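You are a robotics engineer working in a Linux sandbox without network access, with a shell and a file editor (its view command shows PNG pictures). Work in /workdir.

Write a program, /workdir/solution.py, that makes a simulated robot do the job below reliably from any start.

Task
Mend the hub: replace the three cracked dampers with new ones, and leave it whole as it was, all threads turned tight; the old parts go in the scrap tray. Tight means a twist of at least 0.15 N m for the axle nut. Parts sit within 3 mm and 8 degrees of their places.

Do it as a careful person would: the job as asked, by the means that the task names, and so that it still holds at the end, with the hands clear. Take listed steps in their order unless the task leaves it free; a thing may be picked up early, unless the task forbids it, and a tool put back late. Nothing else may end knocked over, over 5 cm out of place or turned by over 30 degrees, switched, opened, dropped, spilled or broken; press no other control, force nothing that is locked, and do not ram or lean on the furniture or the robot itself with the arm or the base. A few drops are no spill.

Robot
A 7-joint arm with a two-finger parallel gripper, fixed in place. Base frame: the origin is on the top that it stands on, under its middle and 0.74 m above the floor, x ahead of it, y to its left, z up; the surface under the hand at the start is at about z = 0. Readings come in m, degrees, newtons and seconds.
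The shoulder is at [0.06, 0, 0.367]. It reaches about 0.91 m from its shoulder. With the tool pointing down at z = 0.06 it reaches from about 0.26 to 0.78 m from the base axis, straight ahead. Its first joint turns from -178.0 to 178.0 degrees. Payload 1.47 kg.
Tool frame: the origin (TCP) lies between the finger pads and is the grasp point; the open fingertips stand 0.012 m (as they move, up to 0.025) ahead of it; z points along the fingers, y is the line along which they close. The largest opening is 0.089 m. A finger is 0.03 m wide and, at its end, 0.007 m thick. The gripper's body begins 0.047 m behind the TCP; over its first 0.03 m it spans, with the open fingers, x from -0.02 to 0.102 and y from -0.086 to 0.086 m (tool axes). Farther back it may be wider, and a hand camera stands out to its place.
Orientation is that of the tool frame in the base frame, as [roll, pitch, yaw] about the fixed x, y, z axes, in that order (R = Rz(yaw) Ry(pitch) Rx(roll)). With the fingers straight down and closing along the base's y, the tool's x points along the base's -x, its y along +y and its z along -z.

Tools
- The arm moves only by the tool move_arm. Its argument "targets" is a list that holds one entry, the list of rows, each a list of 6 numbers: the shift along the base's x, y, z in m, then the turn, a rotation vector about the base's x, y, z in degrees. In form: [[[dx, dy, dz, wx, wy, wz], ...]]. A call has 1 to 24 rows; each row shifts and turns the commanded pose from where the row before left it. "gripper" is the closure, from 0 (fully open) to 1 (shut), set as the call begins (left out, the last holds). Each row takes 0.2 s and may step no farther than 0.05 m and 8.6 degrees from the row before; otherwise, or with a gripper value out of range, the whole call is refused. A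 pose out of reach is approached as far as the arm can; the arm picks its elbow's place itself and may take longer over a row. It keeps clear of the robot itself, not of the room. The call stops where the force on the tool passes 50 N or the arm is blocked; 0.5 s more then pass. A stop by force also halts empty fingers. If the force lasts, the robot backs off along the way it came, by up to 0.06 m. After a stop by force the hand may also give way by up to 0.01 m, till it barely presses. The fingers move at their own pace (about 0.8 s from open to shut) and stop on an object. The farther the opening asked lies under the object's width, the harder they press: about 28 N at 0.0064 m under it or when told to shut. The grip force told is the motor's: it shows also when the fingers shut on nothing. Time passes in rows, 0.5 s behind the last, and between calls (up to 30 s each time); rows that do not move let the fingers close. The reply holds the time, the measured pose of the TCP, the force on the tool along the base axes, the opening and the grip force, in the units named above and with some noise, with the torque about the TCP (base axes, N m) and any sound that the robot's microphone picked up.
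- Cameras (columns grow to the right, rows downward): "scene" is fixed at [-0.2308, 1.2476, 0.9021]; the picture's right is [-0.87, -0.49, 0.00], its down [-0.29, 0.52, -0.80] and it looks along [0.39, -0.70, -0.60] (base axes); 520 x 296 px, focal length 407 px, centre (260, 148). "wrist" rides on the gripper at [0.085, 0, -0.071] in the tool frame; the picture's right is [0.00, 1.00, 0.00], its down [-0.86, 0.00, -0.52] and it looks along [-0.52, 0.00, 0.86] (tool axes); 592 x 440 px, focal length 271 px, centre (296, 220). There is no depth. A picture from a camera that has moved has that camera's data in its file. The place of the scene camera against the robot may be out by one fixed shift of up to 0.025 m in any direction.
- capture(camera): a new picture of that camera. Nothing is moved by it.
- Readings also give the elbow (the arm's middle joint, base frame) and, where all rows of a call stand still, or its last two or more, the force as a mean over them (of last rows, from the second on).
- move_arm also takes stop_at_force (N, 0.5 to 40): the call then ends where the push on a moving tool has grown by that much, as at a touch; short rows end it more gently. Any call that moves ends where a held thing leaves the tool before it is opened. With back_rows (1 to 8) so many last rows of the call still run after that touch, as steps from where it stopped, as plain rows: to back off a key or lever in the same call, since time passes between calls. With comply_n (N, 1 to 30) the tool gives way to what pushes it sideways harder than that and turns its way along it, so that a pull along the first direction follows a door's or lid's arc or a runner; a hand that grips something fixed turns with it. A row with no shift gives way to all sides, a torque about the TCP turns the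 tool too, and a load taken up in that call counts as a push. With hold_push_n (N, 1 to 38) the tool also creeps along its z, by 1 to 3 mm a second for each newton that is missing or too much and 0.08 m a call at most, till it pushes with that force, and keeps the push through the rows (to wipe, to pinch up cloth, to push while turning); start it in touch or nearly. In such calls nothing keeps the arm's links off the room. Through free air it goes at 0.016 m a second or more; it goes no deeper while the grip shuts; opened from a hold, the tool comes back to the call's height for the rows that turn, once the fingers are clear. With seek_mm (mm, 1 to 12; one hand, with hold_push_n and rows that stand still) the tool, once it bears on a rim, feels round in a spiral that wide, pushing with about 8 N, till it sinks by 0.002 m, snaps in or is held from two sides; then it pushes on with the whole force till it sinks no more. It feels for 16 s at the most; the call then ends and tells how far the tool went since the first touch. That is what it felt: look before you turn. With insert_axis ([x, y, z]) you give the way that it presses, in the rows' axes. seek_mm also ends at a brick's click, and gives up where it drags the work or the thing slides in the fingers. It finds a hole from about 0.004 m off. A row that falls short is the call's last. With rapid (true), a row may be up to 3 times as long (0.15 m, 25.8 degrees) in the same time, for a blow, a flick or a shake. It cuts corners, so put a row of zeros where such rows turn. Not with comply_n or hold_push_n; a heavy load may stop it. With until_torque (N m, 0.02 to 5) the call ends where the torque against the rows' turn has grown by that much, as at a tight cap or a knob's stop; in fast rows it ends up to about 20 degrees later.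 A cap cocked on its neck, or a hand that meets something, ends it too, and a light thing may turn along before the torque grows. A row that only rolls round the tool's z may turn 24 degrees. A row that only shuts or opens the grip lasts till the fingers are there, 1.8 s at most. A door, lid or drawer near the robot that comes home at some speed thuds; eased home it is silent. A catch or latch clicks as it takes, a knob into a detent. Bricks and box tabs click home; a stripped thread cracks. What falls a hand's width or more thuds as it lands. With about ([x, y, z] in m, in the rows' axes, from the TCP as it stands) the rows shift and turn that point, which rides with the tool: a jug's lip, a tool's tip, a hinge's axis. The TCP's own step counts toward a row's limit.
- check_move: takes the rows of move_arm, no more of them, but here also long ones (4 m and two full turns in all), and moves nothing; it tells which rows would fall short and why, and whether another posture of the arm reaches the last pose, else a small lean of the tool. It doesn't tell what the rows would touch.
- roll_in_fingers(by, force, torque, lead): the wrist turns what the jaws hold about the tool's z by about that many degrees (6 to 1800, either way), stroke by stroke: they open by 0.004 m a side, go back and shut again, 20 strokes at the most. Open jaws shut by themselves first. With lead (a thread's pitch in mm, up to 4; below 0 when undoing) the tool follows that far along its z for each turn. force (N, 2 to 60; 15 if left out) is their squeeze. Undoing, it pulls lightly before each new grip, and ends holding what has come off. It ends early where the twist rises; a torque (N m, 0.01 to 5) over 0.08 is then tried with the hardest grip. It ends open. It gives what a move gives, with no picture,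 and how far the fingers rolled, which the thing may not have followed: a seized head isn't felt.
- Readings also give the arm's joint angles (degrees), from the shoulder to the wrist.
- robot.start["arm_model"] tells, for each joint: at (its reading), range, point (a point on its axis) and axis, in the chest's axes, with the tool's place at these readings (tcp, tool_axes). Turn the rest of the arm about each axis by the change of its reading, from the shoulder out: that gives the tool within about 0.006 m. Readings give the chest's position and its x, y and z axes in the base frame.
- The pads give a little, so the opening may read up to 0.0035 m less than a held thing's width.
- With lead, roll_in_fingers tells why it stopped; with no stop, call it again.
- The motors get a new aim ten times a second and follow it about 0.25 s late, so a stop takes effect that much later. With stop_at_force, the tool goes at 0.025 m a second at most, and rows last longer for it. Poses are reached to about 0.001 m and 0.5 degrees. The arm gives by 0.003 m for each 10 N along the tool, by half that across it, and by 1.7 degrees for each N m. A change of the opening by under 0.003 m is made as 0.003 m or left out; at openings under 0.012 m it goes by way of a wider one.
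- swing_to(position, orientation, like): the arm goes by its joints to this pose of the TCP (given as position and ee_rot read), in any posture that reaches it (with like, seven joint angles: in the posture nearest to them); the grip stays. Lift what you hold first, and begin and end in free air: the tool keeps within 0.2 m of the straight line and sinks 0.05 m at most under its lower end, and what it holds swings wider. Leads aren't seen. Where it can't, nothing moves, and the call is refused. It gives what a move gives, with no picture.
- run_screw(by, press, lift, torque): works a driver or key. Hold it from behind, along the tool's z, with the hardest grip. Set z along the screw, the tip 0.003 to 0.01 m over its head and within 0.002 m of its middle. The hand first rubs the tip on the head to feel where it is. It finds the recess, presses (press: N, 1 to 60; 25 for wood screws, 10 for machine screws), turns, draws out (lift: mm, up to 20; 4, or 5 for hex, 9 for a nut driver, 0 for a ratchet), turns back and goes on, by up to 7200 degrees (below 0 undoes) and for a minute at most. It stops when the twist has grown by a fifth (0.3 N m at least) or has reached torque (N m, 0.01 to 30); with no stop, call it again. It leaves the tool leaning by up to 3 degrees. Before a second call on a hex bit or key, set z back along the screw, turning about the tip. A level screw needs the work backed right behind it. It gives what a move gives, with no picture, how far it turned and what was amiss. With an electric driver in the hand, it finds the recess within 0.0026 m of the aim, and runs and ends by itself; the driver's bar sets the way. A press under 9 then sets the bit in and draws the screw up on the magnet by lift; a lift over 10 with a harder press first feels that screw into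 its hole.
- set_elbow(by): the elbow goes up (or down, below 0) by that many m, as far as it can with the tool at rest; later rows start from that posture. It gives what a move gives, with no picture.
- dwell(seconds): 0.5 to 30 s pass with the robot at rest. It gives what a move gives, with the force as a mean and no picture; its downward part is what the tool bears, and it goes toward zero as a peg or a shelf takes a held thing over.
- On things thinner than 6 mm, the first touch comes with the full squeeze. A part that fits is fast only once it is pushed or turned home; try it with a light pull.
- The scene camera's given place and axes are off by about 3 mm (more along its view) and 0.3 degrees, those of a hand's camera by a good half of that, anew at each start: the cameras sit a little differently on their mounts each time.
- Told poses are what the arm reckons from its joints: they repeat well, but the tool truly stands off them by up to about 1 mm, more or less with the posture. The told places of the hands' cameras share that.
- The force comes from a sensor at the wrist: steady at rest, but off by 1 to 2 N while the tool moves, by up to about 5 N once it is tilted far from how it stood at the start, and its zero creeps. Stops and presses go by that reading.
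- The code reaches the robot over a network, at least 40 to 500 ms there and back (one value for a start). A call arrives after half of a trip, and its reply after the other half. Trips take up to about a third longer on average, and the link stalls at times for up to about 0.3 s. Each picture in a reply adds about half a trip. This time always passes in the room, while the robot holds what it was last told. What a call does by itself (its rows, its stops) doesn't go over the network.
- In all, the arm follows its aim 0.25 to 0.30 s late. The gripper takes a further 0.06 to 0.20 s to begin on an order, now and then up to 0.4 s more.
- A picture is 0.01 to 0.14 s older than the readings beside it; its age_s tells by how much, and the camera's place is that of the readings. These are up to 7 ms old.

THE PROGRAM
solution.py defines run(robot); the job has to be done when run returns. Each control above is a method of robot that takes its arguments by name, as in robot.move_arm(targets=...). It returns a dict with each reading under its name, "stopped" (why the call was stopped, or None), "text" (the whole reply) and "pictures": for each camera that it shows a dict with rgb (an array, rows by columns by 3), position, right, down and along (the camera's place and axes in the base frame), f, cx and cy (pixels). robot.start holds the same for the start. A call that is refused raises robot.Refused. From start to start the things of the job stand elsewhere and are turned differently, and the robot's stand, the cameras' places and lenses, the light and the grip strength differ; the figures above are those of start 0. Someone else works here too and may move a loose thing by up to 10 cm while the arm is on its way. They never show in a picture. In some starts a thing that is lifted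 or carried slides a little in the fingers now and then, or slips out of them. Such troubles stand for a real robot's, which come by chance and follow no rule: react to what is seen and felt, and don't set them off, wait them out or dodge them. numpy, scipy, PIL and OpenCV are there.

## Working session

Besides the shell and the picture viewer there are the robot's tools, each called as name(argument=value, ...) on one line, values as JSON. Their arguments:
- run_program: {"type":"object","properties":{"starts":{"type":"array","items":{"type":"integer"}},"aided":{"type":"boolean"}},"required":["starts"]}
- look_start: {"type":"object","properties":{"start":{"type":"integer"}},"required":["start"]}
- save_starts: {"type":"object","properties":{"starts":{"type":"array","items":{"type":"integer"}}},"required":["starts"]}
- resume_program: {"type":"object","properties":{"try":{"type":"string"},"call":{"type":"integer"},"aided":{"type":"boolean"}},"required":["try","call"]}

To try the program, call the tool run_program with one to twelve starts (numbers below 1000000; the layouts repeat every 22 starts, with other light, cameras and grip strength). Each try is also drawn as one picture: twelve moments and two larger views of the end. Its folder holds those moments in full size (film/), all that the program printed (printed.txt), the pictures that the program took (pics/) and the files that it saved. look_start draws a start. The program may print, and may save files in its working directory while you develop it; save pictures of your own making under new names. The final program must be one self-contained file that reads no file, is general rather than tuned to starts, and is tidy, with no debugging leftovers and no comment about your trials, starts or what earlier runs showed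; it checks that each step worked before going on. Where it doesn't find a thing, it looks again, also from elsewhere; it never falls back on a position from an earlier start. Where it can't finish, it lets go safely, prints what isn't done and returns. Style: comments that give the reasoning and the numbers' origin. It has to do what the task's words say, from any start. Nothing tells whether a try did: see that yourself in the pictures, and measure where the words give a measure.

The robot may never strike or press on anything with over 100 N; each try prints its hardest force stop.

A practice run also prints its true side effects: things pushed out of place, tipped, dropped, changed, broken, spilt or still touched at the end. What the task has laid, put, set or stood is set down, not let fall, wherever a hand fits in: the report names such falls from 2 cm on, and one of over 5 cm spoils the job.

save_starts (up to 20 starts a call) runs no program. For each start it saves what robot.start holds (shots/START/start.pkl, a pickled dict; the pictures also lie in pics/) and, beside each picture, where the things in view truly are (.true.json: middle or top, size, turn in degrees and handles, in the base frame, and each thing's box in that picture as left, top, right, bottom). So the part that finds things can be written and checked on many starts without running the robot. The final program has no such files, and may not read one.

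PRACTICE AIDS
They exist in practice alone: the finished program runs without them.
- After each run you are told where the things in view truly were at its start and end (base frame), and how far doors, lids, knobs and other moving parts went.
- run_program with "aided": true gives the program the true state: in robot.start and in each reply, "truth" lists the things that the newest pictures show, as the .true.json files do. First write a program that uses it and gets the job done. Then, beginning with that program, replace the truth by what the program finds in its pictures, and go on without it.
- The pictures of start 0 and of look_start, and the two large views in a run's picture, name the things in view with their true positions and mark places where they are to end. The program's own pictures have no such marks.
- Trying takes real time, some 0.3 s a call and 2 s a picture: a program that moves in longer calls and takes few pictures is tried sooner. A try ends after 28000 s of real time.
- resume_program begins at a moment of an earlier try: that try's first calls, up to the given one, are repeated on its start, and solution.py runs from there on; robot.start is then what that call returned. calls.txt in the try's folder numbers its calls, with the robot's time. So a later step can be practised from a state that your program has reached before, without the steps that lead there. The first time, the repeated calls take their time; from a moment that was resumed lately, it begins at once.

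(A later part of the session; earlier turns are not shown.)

```bash
cd /workdir && head -n 330 runs/015_start0/log.txt | cut -c1-200 | awk 'NR<110 || NR>150'
```

```text
   0.0    0  #### STEP 0 find the things
   0.0    0  survey
   0.0    0    travel
   1.1    1      . move_arm {'d': '2x [ 0.   0.  52.9] [0. 0. 0.]'} -> [459.8  47.9 410.2] F [0.2, -0.5, -0.1] Mz -0.01 w 0.0888 ff 0.0 
   4.8    2      . swing_to {'dq': np.float64(0.3), 'q': [7, -48, 0, 141, 0, 51, 0]} -> [427.4  44.4 500.2] F [0.6, -0.8, -0.3] Mz 0.12 w 0.0888 ff 0.1 
   4.8    3    capture
   4.8    3    travel
   6.6    4      . swing_to {'dq': np.float64(0.5), 'q': [15, -48, 0, 141, 0, 51, 0]} -> [417.3  97.1 500. ] F [0.6, -1.0, -0.4] Mz 0.14 w 0.0888 ff 0.0 
   6.6    5    capture
   6.6    5    travel
   8.8    6      . swing_to {'dq': np.float64(1.3), 'q': [49, -48, 1, 141, 1, 51, -1]} -> [296.2 284.2 499.6] F [0.5, -0.8, -0.7] Mz 0.12 w 0.0888 ff 0.1 
   8.8    7    capture
   8.8    7    travel
  11.1    8      . swing_to {'dq': np.float64(1.8), 'q': [83, -48, 1, 141, 2, 51, -1]} -> [ 90.7 368.6 499.6] F [-0.1, -0.1, -0.6] Mz 0.05 w 0.0888 ff 0.1 
  11.1    9    capture
  11.1    9    find_tray (287.8 180.4 0.0 | y85.9 t0.0) score 1.82
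  11.1    9    find_board (287.8 614.4 0.0 | y0.1 t0.0) score 1.64
  11.1    9    find_leaflet (477.8 390.9 0.0 | y-89.6 t0.0) score 1.76
  11.1    9  #### STEP 1 measure the hub
  11.1    9  measure_hub
  11.1    9    travel
  14.8   10      . swing_to {'dq': np.float64(2.5), 'q': [55, 6, -2, 115, 0, 59, 0]} -> [361.8 387.8 299.6] F [0.1, -0.2, 0.3] Mz 0.01 w 0.0888 ff 0.1 
  14.8   11    capture
  14.8   11    travel
  18.1   12      . swing_to {'dq': np.float64(0.3), 'q': [52, 17, 0, 123, 0, 39, 90]} -> [361.2 388.1 169.4] F [0.0, -0.4, 0.2] Mz 0.01 w 0.0888 ff 0.1 
  18.1   13    capture
  18.1   13    travel
  21.4   14      . swing_to {'dq': np.float64(3.7), 'q': [48, 17, 4, 123, -2, 40, 1]} -> [361.5 387.9 169.5] F [0.0, -0.1, 0.1] Mz 0.0 w 0.0888 ff 0.1 
  21.4   15    capture
  21.4   15    travel
  24.8   16      . swing_to {'dq': np.float64(4.2), 'q': [48, 17, 4, 123, -2, 40, -89]} -> [361.5 387.6 169.8] F [-0.1, -0.2, 0.2] Mz 0.0 w 0.0888 ff 0.2 
  24.8   17    capture
  24.8   17    is_fitted axle nut
  24.8   17        best_fit (362.5 385.4 113.9 | y52.6 t0.0) rating 0.69
  24.8   17      = True (362.5 385.3 114.0 | y52.6 t0.0) TRUTH d=[ 0.5 -0.7  0.5] yaw -66.0 tilt 0
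  24.8   17    = (362.5 385.3 0.0 | y23.6 t0.0) mount [-0.3  1.   1.4] [0.15 0.14 0.08]
  24.8   17  #### STEP 2 find a new damper
  24.8   17  find new damper
  24.8   17    examine new damper [0.335 0.619 0.021]
  24.8   17      travel
  29.9   18        . swing_to {'dq': np.float64(0.2), 'q': [68, 52, 0, 71, 0, 57, 62]} -> [315.5 617.5 138.4] F [-0.3, -0.3, 0.3] Mz 0.0 w 0.0888 ff 0.1 
  29.9   19      capture
  29.9   19      travel
  33.8   20        . swing_to {'dq': np.float64(2.4), 'q': [63, 52, 2, 71, -2, 57, -60]} -> [346.  604.5 138.5] F [0.0, -0.2, 0.3] Mz 0.0 w 0.0888 ff 0.0 
  33.8   21      capture
  33.8   21        best_fit (337.4 619.3 9.6 | y148.8 t1.4) rating 0.76
  33.8   21      = True (337.2 619.1 9.0 | y148.9 t0.0) TRUTH d=[ 0.2 -0.9  0. ] yaw 149.0 tilt 0
  33.8   21  #### STEP 3 find a new damper
  33.8   21  find new damper
  33.8   21    examine new damper [0.34  0.598 0.045]
  33.8   21      travel
  38.9   22        . swing_to {'dq': np.float64(1.3), 'q': [67, 46, -1, 78, 1, 56, 61]} -> [321.3 596.2 162.3] F [0.1, 0.1, 0.2] Mz 0.01 w 0.0888 ff 0.1 
  38.9   23      capture
  38.9   23      travel
  42.9   24        . swing_to {'dq': np.float64(2.8), 'q': [62, 46, 3, 78, -2, 57, -60]} -> [350.2 582.9 162.8] F [-0.1, -0.7, 0.2] Mz 0.01 w 0.0888 ff 0.0 
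  42.9   25      capture
  42.9   25        best_fit (339.8 618.6 18.6 | y148.3 t1.3) rating 0.40
  42.9   25      = False (287.8 614.4 0.0 | y0.1 t0.0) TRUTH d=[-49.1  -5.6  -9. ] yaw 149.0 tilt 0
  42.9   25    examine new damper [0.242 0.518 0.021]
  42.9   25      travel
  48.0   26        . swing_to {'dq': np.float64(0.1), 'q': [72, 28, 0, 112, 0, 40, 62]} -> [223.1 514.6 138.1] F [0.0, 0.1, 0.2] Mz 0.0 w 0.0888 ff 0.2 
  48.0   27      capture
  48.0   27      travel
  52.0   28        . swing_to {'dq': np.float64(0.4), 'q': [68, 28, 0, 112, 0, 40, -62]} -> [254.8 503.5 138.4] F [-0.1, -0.1, -0.2] Mz 0.0 w 0.0888 ff 0.1 
  52.0   29      capture
  52.0   29        best_fit (244.0 519.0 8.5 | y170.1 t1.3) rating 0.76
  52.0   29      = True (244.1 518.6 9.0 | y170.1 t0.0) TRUTH d=[ 0.  -1.4  0. ] yaw 171.0 tilt 0
  52.0   29  #### STEP 4 find a new damper
  52.0   29  find new damper
  52.0   29    examine new damper [0.34  0.598 0.045]
  52.0   29      travel
  57.1   30        . swing_to {'dq': np.float64(0.3), 'q': [66, 46, 0, 78, 0, 57, 62]} -> [320.4 596.3 162.5] F [0.3, -0.1, 0.0] Mz 0.01 w 0.0888 ff 0.1 
  57.1   31      capture
  57.1   31      travel
  61.1   32        . swing_to {'dq': np.float64(2.2), 'q': [62, 46, 2, 78, -2, 56, -60]} -> [350.2 581.9 162.6] F [-0.1, -0.2, -0.1] Mz 0.0 w 0.0888 ff 0.1 
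  61.1   33      capture
  61.1   33        best_fit (339.7 618.5 19.7 | y148.3 t1.4) rating 0.39
  61.1   33      = False (287.8 614.4 0.0 | y0.1 t0.0) TRUTH d=[-49.1  -5.6  -9. ] yaw 149.0 tilt 0
  61.1   33    examine new damper [0.287 0.709 0.021]
  61.1   33      travel
  66.1   34        . swing_to {'dq': np.float64(1.6), 'q': [75, 50, -2, 81, 1, 34, 61]} -> [259.3 676.6 131.9] F [0.0, -0.4, -0.6] Mz 0.03 w 0.0888 ff 0.1 
  66.1   35      capture
  66.1   35      travel
  70.1   36        . swing_to {'dq': np.float64(1.7), 'q': [72, 50, -1, 81, 2, 34, -63]} -> [290.8 666.4 131.5] F [0.0, -0.4, 0.1] Mz 0.03 w 0.0888 ff 0.2 
  70.1   37      capture
  70.1   37        best_fit (288.5 708.8 7.8 | y56.2 t1.6) rating 0.78
  70.1   37      = True (288.3 708.8 9.0 | y56.7 t0.0) TRUTH d=[ 0.4 -1.2  0. ] yaw 57.0 tilt 0
  70.1   37  #### STEP 5 take the axle nut off
  70.1   37  put_aside axle nut
  70.1   37    pinch axle nut -120.0
  70.1   37      choose_grasp axle nut -120.0
  70.1   37        = (0.0 0.0 28.0 | y-120.0 t180.0) w 0.019
  70.1   37      travel
  76.2   38        . swing_to {'dq': np.float64(1.9), 'q': [54, 13, -2, 123, 1, 44, 119]} -> [362.  385.6 202.2] F [-0.1, -0.4, -0.3] Mz 0.01 w 0.0888 ff 0.0 
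  77.7   39      . move_arm {'gripper': 0.6067415730337078, 'd': '1x [0. 0. 0.] [0. 0. 0.]'} -> [362.4 385.2 201.9] F [0.06, -0.23, -0.06] Mz 0.0 w 0.0348 ff 0.2 
  79.8   40      . move_arm {'stop_at_force': 6.0, 'd': '7x [  0.1   0.1 -34.9] [-0.1 -0.   0.1]'} -> [362.7 385.3 166.8] F [0.4, -0.2, 0.5] Mz 0.0 w 0.0348 ff 0.1 
  81.6   41      . move_arm {'stop_at_force': 6.0, 'd': '5x [ -0.2   0.  -24.8] [-0.   0.   0.1]'} -> [362.9 384.8 141.5] F [-0.2, -0.2, -0.2] Mz 0.0 w 0.0348 ff 0.0 
  82.9   42      . move_arm {'gripper': 1.0, 'd': '1x [0. 0. 0.] [0. 0. 0.]'} -> [362.9 385.  142.6] F [-0.1, -0.4, -0.01] Mz 0.03 w 0.0192 ff 28.1 
  82.9   42    unscrew
  84.9   43      . move_arm {'rapid': True, 'd': '6x [0.  0.  0.1] [ 0.  0. 24.]'} -> [363.1 385.2 142.6] F [-0.5, -0.7, 3.0] Mz -0.01 w 0.0192 ff 27.9 
  87.5   44      . move_arm {'rapid': True, 'd': '9x [0.  0.  0.8] [  0.   0. 216.]'} -> [361.9 385.6 143.3] F [-0.7, 2.0, 0.3] Mz 0.03 w 0.0192 ff 27.8 
  88.8   45      . move_arm {'gripper': 0.6067415730337078, 'd': '1x [0. 0. 0.] [0. 0. 0.]'} -> [362.5 385.  143.4] F [-0.17, 0.51, -0.07] Mz 0.0 w 0.0352 ff 0.0 
  91.8   46      . move_arm {'d': '10x [0. 0. 0.] [   0.    0. -240.]'} -> [362.6 385.1 143.3] F [0.0, 0.2, -0.1] Mz 0.0 w 0.0352 ff 0.1 
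  93.2   47      . move_arm {'gripper': 1.0, 'd': '1x [0. 0. 0.] [0. 0. 0.]'} -> [362.6 385.3 143.2] F [0.37, 0.26, -0.08] Mz -0.01 w 0.0192 ff 28.2 
  95.9   48      . move_arm {'rapid': True, 'd': '10x [0.  0.  0.8] [  0.   0. 240.]'} -> [362.2 385.8 143.7] F [-0.8, 0.3, 0.4] Mz 0.03 w 0.0192 ff 27.7 
  97.1   49      . move_arm {'gripper': 0.6067415730337078, 'd': '1x [0. 0. 0.] [0. 0. 0.]'} -> [362.6 385.5 143.6] F [0.12, 0.02, -0.1] Mz 0.01 w 0.0352 ff 0.1 
  99.9   50      . move_arm {'d': '10x [0. 0. 0.] [   0.    0. -240.]'} -> [362.5 385.4 143.4] F [-0.1, -0.3, 0.0] Mz 0.0 w 0.0352 ff 0.1 
 101.2   51      . move_arm {'gripper': 1.0, 'd': '1x [0. 0. 0.] [0. 0. 0.]'} -> [362.5 385.8 143.4] F [0.3, -0.1, -0.17] Mz 0.02 w 0.0192 ff 27.8 
 104.8   52      . move_arm {'rapid': True, 'd': '10x [0.  0.  0.8] [  0.   0. 240.]'} -> [362.6 385.7 144.2] F [0.5, 0.7, -0.6] Mz 0.02 w 0.0192 ff 28.4 
 169.5   88        = True
 170.9   89      . move_arm {'gripper': 0.6067415730337078, 'd': '1x [0. 0. 0.] [0. 0. 0.]'} -> [362.6 385.6 151.1] F [0.4, 0.36, -0.33] Mz 0.0 w 0.0352 ff 0.0 
 173.6   90      . move_arm {'d': '10x [0. 0. 0.] [   0.    0. -240.]'} -> [362.6 385.  151.2] F [0.3, 0.2, -0.4] Mz 0.01 w 0.0352 ff 0.1 
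 175.0   91      . move_arm {'gripper': 1.0, 'd': '1x [0. 0. 0.] [0. 0. 0.]'} -> [362.4 385.4 151.4] F [0.5, 0.26, -0.3] Mz 0.01 w 0.0188 ff 27.7 
 177.8   92      . move_arm {'rapid': True, 'd': '10x [0.  0.  0.8] [  0.   0. 240.]'} -> [362.6 385.4 151.5] F [-0.4, 0.1, -0.3] Mz 0.01 w 0.0188 ff 27.9 
 177.8   92      nut_holds
 179.0   93        . dwell {'seconds': 0.5} -> [362.5 385.4 151.6] F [0.17, 0.11, -0.42] Mz 0.01 w 0.0188 ff 27.8 
 179.9   94        . move_arm {'d': '1x [0. 0. 3.] [0. 0. 0.]'} -> [362.7 385.4 154.8] F [0.0, 0.1, -0.4] Mz 0.01 w 0.0188 ff 27.8 
 181.1   95        . dwell {'seconds': 0.5} -> [362.7 385.4 154.8] F [0.14, 0.05, -0.5] Mz 0.01 w 0.0188 ff 28.2 
 182.1   96        . move_arm {'d': '1x [ 0.  0. -3.] [0. 0. 0.]'} -> [362.5 385.2 151.5] F [0.2, 0.1, -0.6] Mz 0.0 w 0.0188 ff 27.9 
 182.1   96        = False
 182.1   96    lift axle nut 0.141
 183.3   97      . move_arm {'d': '2x [ 0.   0.  20.1] [0. 0. 0.]'} -> [362.1 385.  172.7] F [0.3, 0.2, -0.5] Mz 0.0 w 0.0188 ff 27.7 
 183.3   98      capture
 183.3   98      measure_grip
 183.3   98          best_fit (362.7 384.7 141.9 | y-67.4 t0.2) rating 0.76
 183.3   98        = (-0.72 -0.12 30.34 | [-0.2 -0.2  0.1]) rate 0.75 TRUTH d=[ 0.7 -1.3 -0.7] yaw 173.0 tilt 0
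 183.3   98    set_down
 183.3   98      travel
 185.3   99        . move_arm {'d': '1x [ 0.   0.  17.3] [0. 0. 0.]'} -> [362.3 384.9 189.5] F [0.4, 0.1, -0.7] Mz 0.0 w 0.0188 ff 28.0 
 188.4  100        . swing_to {'dq': np.float64(11.0), 'q': [56, 1, 11, 142, 0, 38, 0]} -> [220.1 370.7 190.2] F [0.3, 0.2, -0.3] Mz 0.0 w 0.0188 ff 27.5 
 189.9  101        . move_arm {'d': '4x [  0.3  -0.2 -99.9] [ 0.1 -0.1  0.1]'} -> [220.7 369.9  89.4] F [0.5, -0.4, -0.1] Mz 0.01 w 0.0188 ff 28.2 
 189.9  102      capture
 189.9  102      measure_grip
 189.9  102          best_fit (220.3 368.8 59.7 | y-173.9 t0.6) rating 0.90
 189.9  102        = (-0.79 -0.11 30.29 | [-0.2 -0.6  0.5]) rate 0.90 TRUTH d=[ 0.3 -1.1  0.1] yaw 67.0 tilt 0
 193.5  103      . move_arm {'stop_at_force': 4.0, 'd': '9x [ -0.3   0.6 -44.1] [ 0.1 -0.1  0. ]'} -> [221.1 371.4  46.2] F [0.3, 0.2, -0.1] Mz 0.01 w 0.0188 ff 27.7 
 196.1  104      . move_arm {'stop_at_force': 4.0, 'd': '14x [ -0.7  -0.9 -27.9] [-0.2  0.4 -0.1]'} -> [220.8 370.3  29.9] F [0.2, 0.2, 0.3] Mz 0.0 w 0.0188 ff 27.5 ["stopped in row 10: the force on t
 196.1  104      held_bottom
 196.1  104        = -0.5
 196.1  104      let_go
 197.5  105        . move_arm {'gripper': 0.6089887640449438, 'd': '1x [0. 0. 0.] [0. 0. 0.]'} -> [220.8 370.3  29.8] F [0.43, 0.14, 0.03] Mz 0.0 w 0.0344 ff 0.0 
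 199.1  106        . move_arm {'d': '4x [ 0.2 -0.2 60. ] [0. 0. 0.]'} -> [221.1 370.1  90.5] F [0.2, 0.0, 0.1] Mz 0.01 w 0.0344 ff 0.1 
 199.1  106      confirm axle nut
 199.1  107        capture
 199.1  107          best_fit (220.8 369.9 0.0 | y-173.7 t0.0) rating 0.74
 199.1  107        =  (220.8 369.9 0.0 | y-173.7 t0.0) TRUTH d=[-0.2 -1.1 -0.5] yaw 67.0 tilt 0
 199.1  107  #### STEP 6 take the spacer off
 199.1  107  put_aside spacer
 199.1  107    pinch spacer
 199.1  107      choose_grasp spacer 0
 199.1  107        = (0.0 0.0 27.8 | y30.0 t180.0) w 0.022
 199.1  107      travel
 201.1  108        . move_arm {'d': '2x [ 0.   0.  59.5] [0. 0. 0.]'} -> [221.  369.9 149.8] F [0.5, 0.2, -0.3] Mz -0.01 w 0.0344 ff 0.1 
 202.5  109        . swing_to {'dq': np.float64(1.4), 'q': [50, 15, 1, 123, 0, 42, -2]} -> [362.8 385.2 185.8] F [0.2, 0.1, 0.1] Mz 0.01 w 0.0344 ff 0.0 
 204.0  110      . move_arm {'gripper': 0.5730337078651686, 'd': '1x [0. 0. 0.] [0. 0. 0.]'} -> [362.8 385.4 186. ] F [0.2, 0.22, -0.03] Mz 0.01 w 0.0384 ff 0.0 
 206.3  111      . move_arm {'stop_at_force': 6.0, 'd': '8x [ -0.3  -0.1 -35.2] [-0.2  0.1 -0.1]'} -> [362.2 385.1 150.6] F [0.5, 0.1, 0.0] Mz 0.01 w 0.0384 ff 0.1 
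 208.1  112      . move_arm {'stop_at_force': 6.0, 'd': '5x [  0.3   0.2 -24.8] [-0.1  0.1 -0.1]'} -> [363.  385.  125.5] F [0.2, -0.1, 0.1] Mz 0.0 w 0.0384 ff 0.1 
 209.7  113      . move_arm {'gripper': 1.0, 'd': '1x [0. 0. 0.] [0. 0. 0.]'} -> [363.  385.2 125.9] F [0.14, 0.07, 0.26] Mz 0.0 w 0.0216 ff 28.0 
 209.7  113    lift spacer 0.141
 211.2  114      . move_arm {'d': '4x [ 0.  0. 43.] [0. 0. 0.]'} -> [362.7 384.7 168.7] F [0.2, 0.0, -0.5] Mz 0.01 w 0.0216 ff 28.0 
 211.2  115      capture
 211.2  115      measure_grip
 211.2  115          best_fit (362.7 384.7 141.5 | y23.5 t1.0) rating 0.68
 211.2  115        = (-0.22 -0.15 27.83 | [-0.3  1.3 -0.4]) rate 0.73 TRUTH d=[-0.6 -0.7  0. ] yaw -68.0 tilt 0
 211.2  115    set_down
 211.2  115      travel
 213.2  116        . move_arm {'d': '1x [ 0.   0.  21.3] [0. 0. 0.]'} -> [362.7 385.3 189.9] F [0.3, 0.1, -0.6] Mz 0.0 w 0.0216 ff 28.2 
 214.9  117        . swing_to {'dq': np.float64(2.0), 'q': [36, 9, -2, 131, 0, 42, -30]} -> [430.3 250.4 190.4] F [0.3, 0.1, -0.5] Mz 0.01 w 0.0216 ff 28.6 
 216.5  118        . move_arm {'d': '4x [   0.3    0.2 -102.6] [-0.  -0.1  0.1]'} -> [431.3 250.9  87.4] F [0.1, 0.1, -0.2] Mz 0.0 w 0.0216 ff 28.4 
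 216.5  119      capture
 216.5  119      measure_grip
 216.5  119          best_fit (430.5 249.8 59.4 | y34.3 t0.5) rating 0.85
 216.5  119        = (-0.37 -0.02 27.94 | [-0.3  0.9 -0.4]) rate 0.84 TRUTH d=[-0.4 -1.  -0.3] yaw -57.0 tilt 1
 220.0  120      . move_arm {'stop_at_force': 4.0, 'd': '9x [ -0.7  -0.3 -44.6] [-0.   0.1  0.1]'} -> [430.7 250.7  43. ] F [0.6, 0.7, -0.3] Mz 0.0 w 0.0216 ff 27.9 
 222.7  121      . move_arm {'stop_at_force': 4.0, 'd': '14x [ -0.1  -0.1 -27.2] [-0.   0.1  0. ]'} -> [430.8 251.2  28.1] F [0.5, 0.3, 0.3] Mz 0.01 w 0.0216 ff 27.6 ["stopped in row 10: the force on 
 222.7  121      held_bottom
 222.7  121        = 0.1
 222.7  121      let_go
 223.8  122        . move_arm {'gripper': 0.5775280898876405, 'd': '1x [0. 0. 0.] [0. 0. 0.]'} -> [429.7 250.6  27.9] F [0.39, 0.27, 0.17] Mz 0.02 w 0.0376 ff 0.1 
 225.4  123        . move_arm {'d': '4x [ 0.7  1.  60. ] [0. 0. 0.]'} -> [430.2 251.6  87.7] F [0.3, 0.2, -0.3] Mz 0.0 w 0.0376 ff 0.0 
 225.4  123      confirm spacer
 225.4  124        capture
 225.4  124          best_fit (429.8 250.3 0.0 | y34.6 t0.0) rating 0.76
 225.4  124        =  (429.8 250.3 0.0 | y34.6 t0.0) TRUTH d=[-0.2 -1.7  0. ] yaw -57.0 tilt 0
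 225.4  124  #### STEP 7 take the sprocket off
 225.4  124  put_aside sprocket
 225.4  124    pinch sprocket
 225.4  124      choose_grasp sprocket 0
 225.4  124        = (0.0 0.0 51.6 | y30.0 t180.0) w 0.042
 225.4  124      travel
 227.7  125        . move_arm {'d': '3x [  0.    0.  102.3] [0. 0. 0.]'} -> [430.4 251.9 190.7] F [0.6, 0.4, -0.1] Mz 0.01 w 0.0376 ff 0.0 
 230.0  126        . swing_to {'dq': np.float64(0.5), 'q': [52, 15, 0, 123, 0, 42, -2]} -> [362.5 384.7 189.6] F [0.3, 0.3, 0.2] Mz 0.0 w 0.0376 ff 0.0 
 231.7  127        . move_arm {'d': '1x [ -0.    0.6 -22. ] [-0.3 -0.   0.1]'} -> [362.5 385.1 168.1] F [0.1, -0.1, 0.3] Mz 0.0 w 0.0376 ff 0.1 
 233.1  128      . move_arm {'gripper': 0.3539325842696629, 'd': '1x [0. 0. 0.] [0. 0. 0.]'} -> [362.1 386.3 168.2] F [0.3, -0.01, 0.09] Mz 0.01 w 0.0576 ff 0.0 
 235.4  129      . move_arm {'stop_at_force': 6.0, 'd': '8x [  0.4  -1.  -35.6] [0.2 0.2 0.1]'} -> [361.9 385.4 131.7] F [0.0, 0.3, 0.0] Mz 0.0 w 0.0576 ff 0.2 
 237.2  130      . move_arm {'stop_at_force': 6.0, 'd': '5x [  0.6  -0.1 -24.1] [ 0.2 -0.1 -0.2]'} -> [363.5 385.2 108.1] F [0.5, 0.4, 0.0] Mz 0.01 w 0.0576 ff 0.0 
 239.1  131      . move_arm {'gripper': 1.0, 'd': '1x [0. 0. 0.] [0. 0. 0.]'} -> [363.1 385.7 108.5] F [0.17, 0.37, 0.24] Mz -0.02 w 0.0416 ff 28.1 
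 239.1  131    lift sprocket 0.141
 241.0  132      . move_arm {'d': '6x [ 0.  0. 66.] [0. 0. 0.]'} -> [362.8 384.9 174.3] F [0.6, 0.7, -6.2] Mz 0.0 w 0.0416 ff 27.8 
 241.0  133      capture
 241.0  133      measure_grip
 241.0  133          best_fit (362.4 384.6 122.0 | y23.2 t0.4) rating 0.80
 241.0  133        = (-0.34 -0.02 52.41 | [-0.1  0.6  0.6]) rate 0.80 TRUTH d=[ 0.2 -1.5  9.5] yaw 23.0 tilt 1
 241.0  133    set_down
 241.0  133      travel
 243.4  134        . move_arm {'d': '1x [ 0.   0.  15.7] [0. 0. 0.]'} -> [362.7 384.6 189.5] F [0.6, -0.1, -6.3] Mz 0.0 w 0.0416 ff 28.1 
 245.1  135        . swing_to {'dq': np.float64(0.4), 'q': [91, 10, 0, 129, 0, 42, 0]} -> [ 54.2 460.3 190.3] F [-0.1, 0.0, -6.2] Mz 0.01 w 0.0416 ff 27.2 
 246.7  136        . move_arm {'d': '4x [  0.9   0.6 -96.9] [ 0.1 -0.2  0. ]'} -> [ 55.9 462.2  93.7] F [0.4, 0.1, -6.1] Mz 0.0 w 0.0416 ff 27.1 
 246.7  137      capture
 246.7  137      measure_grip
 246.7  137          best_fit (56.0 460.7 41.1 | y60.0 t0.3) rating 0.82
 246.7  137        = (-0.30 -0.02 52.38 | [-0.1  0.7  0.6]) rate 0.82 TRUTH d=[ 0.8 -1.4  9.6] yaw 60.0 tilt 0
 250.9  138      . move_arm {'stop_at_force': 4.0, 'd': '10x [ -0.8  -1.3 -45.3] [-0.2  0.3  0. ]'} -> [ 55.3 460.6  52.4] F [0.2, -0.2, -5.3] Mz 0.01 w 0.0416 ff 28.0 ["stopped in row 10: the force o
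 252.2  139      . move_arm {'stop_at_force': 4.0, 'd': '16x [ -0.2   0.3 -31. ] [ 0.2 -0.1 -0.1]'} -> [ 55.3 460.9  52.4] F [0.3, -0.3, -5.0] Mz -0.01 w 0.0416 ff 27.9 ["stopped in row 3: the force o
 252.2  139      held_bottom
 252.2  139        = 18.8
 252.2  139      MISHAP something is in the way of the sprocket
 252.2  139  recover
 253.1  140    . move_arm {'gripper': 1.0, 'd': '1x [0. 0. 0.] [0. 0. 0.]'} -> [ 55.2 460.7  52.5] F [0.31, 0.16, -5.84] Mz 0.01 w 0.0416 ff 27.7 
 253.1  140  put_aside sprocket
 253.1  140    set_down
 253.1  140      travel
 254.4  141        . move_arm {'d': '2x [ 0.   0.  57.5] [0. 0. 0.]'} -> [ 55.1 460.4 110. ] F [0.7, 0.4, -6.3] Mz 0.01 w 0.0416 ff 27.8 
 255.4  142        . swing_to {'dq': np.float64(0.3), 'q': [90, 24, 0, 126, 0, 31, 0]} -> [ 55.6 476.2 109.6] F [0.2, 0.3, -6.2] Mz 0.01 w 0.0416 ff 28.2 
 256.4  143        . move_arm {'d': '1x [ -0.5  -0.3 -16.2] [ 0.1 -0.1 -0.1]'} -> [ 55.1 476.3  94.4] F [0.9, 0.0, -5.5] Mz 0.0 w 0.0416 ff 27.8 
 256.4  144      capture
 256.4  144      measure_grip
 256.4  144          best_fit (54.9 474.7 41.4 | y59.6 t0.4) rating 0.82
 256.4  144        = (-0.32 0.06 52.31 | [-0.2  0.7  1. ]) rate 0.82 TRUTH d=[ 0.8 -1.5  9.9] yaw 60.0 tilt 1
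 260.6  145      . move_arm {'stop_at_force': 4.0, 'd': '10x [  0.   -0.4 -46. ] [-0.4  0.   0. ]'} -> [ 54.6 475.3  52.8] F [0.5, 0.2, -5.2] Mz 0.0 w 0.0416 ff 27.7 ["stopped in row 10: the force on 
 261.8  146      . move_arm {'stop_at_force': 4.0, 'd': '16x [  0.5   0.6 -31.4] [ 0.2  0.3 -0.1]'} -> [ 54.7 475.3  52.7] F [0.3, -0.2, -5.4] Mz 0.01 w 0.0416 ff 27.8 ["stopped in row 3: the force on
 261.8  146      held_bottom
 261.8  146        = 18.9
 261.8  146      MISHAP something is in the way of the sprocket
 261.8  146  recover
 262.8  147    . move_arm {'gripper': 1.0, 'd': '1x [0. 0. 0.] [0. 0. 0.]'} -> [ 54.7 475.6  52.8] F [0.24, -0.01, -5.61] Mz 0.0 w 0.0416 ff 27.2 
 262.8  147  put_aside sprocket
 262.8  147    set_down
 262.8  147      travel
 264.1  148        . move_arm {'d': '2x [ 0.   0.  57.2] [0. 0. 0.]'} -> [ 54.4 474.3 108.7] F [0.1, -0.1, -6.3] Mz 0.01 w 0.0416 ff 27.6 
 265.2  149        . swing_to {'dq': np.float64(0.4), 'q': [93, 21, 0, 130, 1, 29, -1]} -> [ 40.2 460.5 110.4] F [0.2, 0.1, -6.4] Mz 0.01 w 0.0416 ff 27.4 
 266.2  150        . move_arm {'d': '1x [ -0.1   0.4 -17.1] [-0.2 -0.1 -0. ]'} -> [ 40.3 461.7  92.9] F [0.2, 0.2, -5.9] Mz 0.01 w 0.0416 ff 26.7 
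 266.2  151      capture
 266.2  151      measure_grip
 266.2  151          best_fit (40.0 459.7 40.7 | y61.2 t0.3) rating 0.82
 266.2  151        = (-0.39 -0.06 52.26 | [-0.1  0.7  1.3]) rate 0.82 TRUTH d=[-0.  -1.2 10.1] yaw 61.0 tilt 0
 270.2  152      . move_arm {'stop_at_force': 4.0, 'd': '9x [ -0.2  -0.8 -44.6] [ 0.2  0.2 -0. ]'} -> [ 40.1 460.6  52.4] F [0.4, 0.1, -5.7] Mz 0.0 w 0.0412 ff 27.6 ["stopped in row 9: the force on th
 271.5  153      . move_arm {'stop_at_force': 4.0, 'd': '16x [  0.    0.3 -31.1] [-0.1  0.  -0. ]'} -> [ 40.  460.5  52.4] F [0.5, -0.1, -5.6] Mz 0.0 w 0.0412 ff 27.5 ["stopped in row 3: the force on 
 271.5  153      held_bottom
 271.5  153        = 19.0
 271.5  153      MISHAP something is in the way of the sprocket
 271.5  153  recover
 272.4  154    . move_arm {'gripper': 1.0, 'd': '1x [0. 0. 0.] [0. 0. 0.]'} -> [ 40.  460.8  52.4] F [0.65, 0.18, -6.04] Mz 0.01 w 0.0412 ff 27.4 
 272.4  154  put_aside sprocket
 272.4  154    set_down
 272.4  154      travel
 273.9  155        . move_arm {'d': '2x [ 0.   0.  57.6] [0. 0. 0.]'} -> [ 40.8 460.  109.5] F [0.7, 0.3, -6.1] Mz 0.0 w 0.0412 ff 27.5 
 274.9  156        . swing_to {'dq': np.float64(0.5), 'q': [90, 19, 0, 133, 0, 28, -1]} -> [ 55.7 446.4 110.3] F [0.0, 0.2, -6.2] Mz 0.0 w 0.0412 ff 27.7 
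 275.9  157        . move_arm {'d': '1x [ -0.5  -0.4 -17. ] [-0.2 -0.2 -0.3]'} -> [ 54.7 445.9  93.6] F [0.6, 0.1, -6.3] Mz 0.0 w 0.0412 ff 27.8 
 275.9  158      capture
 275.9  158      measure_grip
 275.9  158          best_fit (54.7 443.9 41.2 | y58.5 t0.6) rating 0.82
 275.9  158        = (-0.62 0.02 52.20 | [-0.2  0.5  1.8]) rate 0.82 TRUTH d=[ 0.6 -0.8  9.7] yaw 59.0 tilt 0
 280.1  159      . move_arm {'stop_at_force': 4.0, 'd': '10x [  0.5   0.1 -45.3] [0.3 0.1 0.2]'} -> [ 55.2 444.5  52.4] F [0.5, 0.0, -6.0] Mz 0.0 w 0.0412 ff 27.0 ["stopped in row 10: the force on the
 281.4  160      . move_arm {'stop_at_force': 4.0, 'd': '16x [ -0.    1.5 -31.1] [-0.1 -0.2  0.2]'} -> [ 54.8 445.7  52.4] F [0.3, 0.2, -5.9] Mz 0.01 w 0.0412 ff 27.3 ["stopped in row 3: the force on 
 281.4  160      held_bottom
 281.4  160        = 19.0
 281.4  160      MISHAP something is in the way of the sprocket
 281.4  160  recover
 282.3  161    . move_arm {'gripper': 1.0, 'd': '1x [0. 0. 0.] [0. 0. 0.]'} -> [ 55.  445.6  52.4] F [0.47, 0.12, -5.84] Mz 0.01 w 0.0412 ff 27.6 
 282.3  161  put_aside sprocket
 282.3  161    set_down
 282.3  161      travel
 283.8  162        . move_arm {'d': '2x [ 0.   0.  57.6] [0. 0. 0.]'} -> [ 54.9 445.2 109.7] F [0.7, 0.2, -5.9] Mz 0.0 w 0.0412 ff 26.8 
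 284.8  163        . swing_to {'dq': np.float64(0.7), 'q': [93, 19, 0, 133, 1, 28, -1]} -> [ 41.1 446.1 109.8] F [0.5, -0.4, -6.1] Mz 0.0 w 0.0412 ff 27.8 
 285.8  164        . move_arm {'d': '1x [ -1.   -0.1 -16.6] [ 0.2 -0.1  0.1]'} -> [ 39.2 446.2  93.6] F [0.2, 0.4, -5.5] Mz 0.0 w 0.0412 ff 27.1 
 285.8  165      capture
 285.8  165      measure_grip
 285.8  165          best_fit (39.4 444.6 41.4 | y60.1 t0.3) rating 0.82
 285.8  165        = (-0.67 0.07 52.07 | [-0.3  0.5  2.4]) rate 0.82 TRUTH d=[ 0.2 -1.5  9.9] yaw 60.0 tilt 0
 290.0  166      . move_arm {'stop_at_force': 4.0, 'd': '10x [  0.9  -0.2 -45.4] [-0.4  0.1 -0. ]'} -> [ 40.2 446.2  52.3] F [0.6, -0.2, -5.2] Mz -0.02 w 0.0412 ff 26.9 ["stopped in row 10: the force 
 291.2  167      . move_arm {'stop_at_force': 4.0, 'd': '16x [ -0.1  -0.2 -31.1] [ 0.6 -0.1 -0. ]'} -> [ 40.1 446.1  52.3] F [0.4, 0.1, -5.3] Mz 0.0 w 0.0412 ff 27.1 ["stopped in row 3: the force on t
 291.2  167      held_bottom
 291.2  167        = 18.7
 291.2  167      MISHAP something is in the way of the sprocket
 291.2  167  recover
 292.2  168    . move_arm {'gripper': 1.0, 'd': '1x [0. 0. 0.] [0. 0. 0.]'} -> [ 40.2 446.1  52.3] F [0.43, 0.11, -6.15] Mz 0.0 w 0.0412 ff 26.9 
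 292.2  168  put_aside sprocket
 292.2  168    set_down
```

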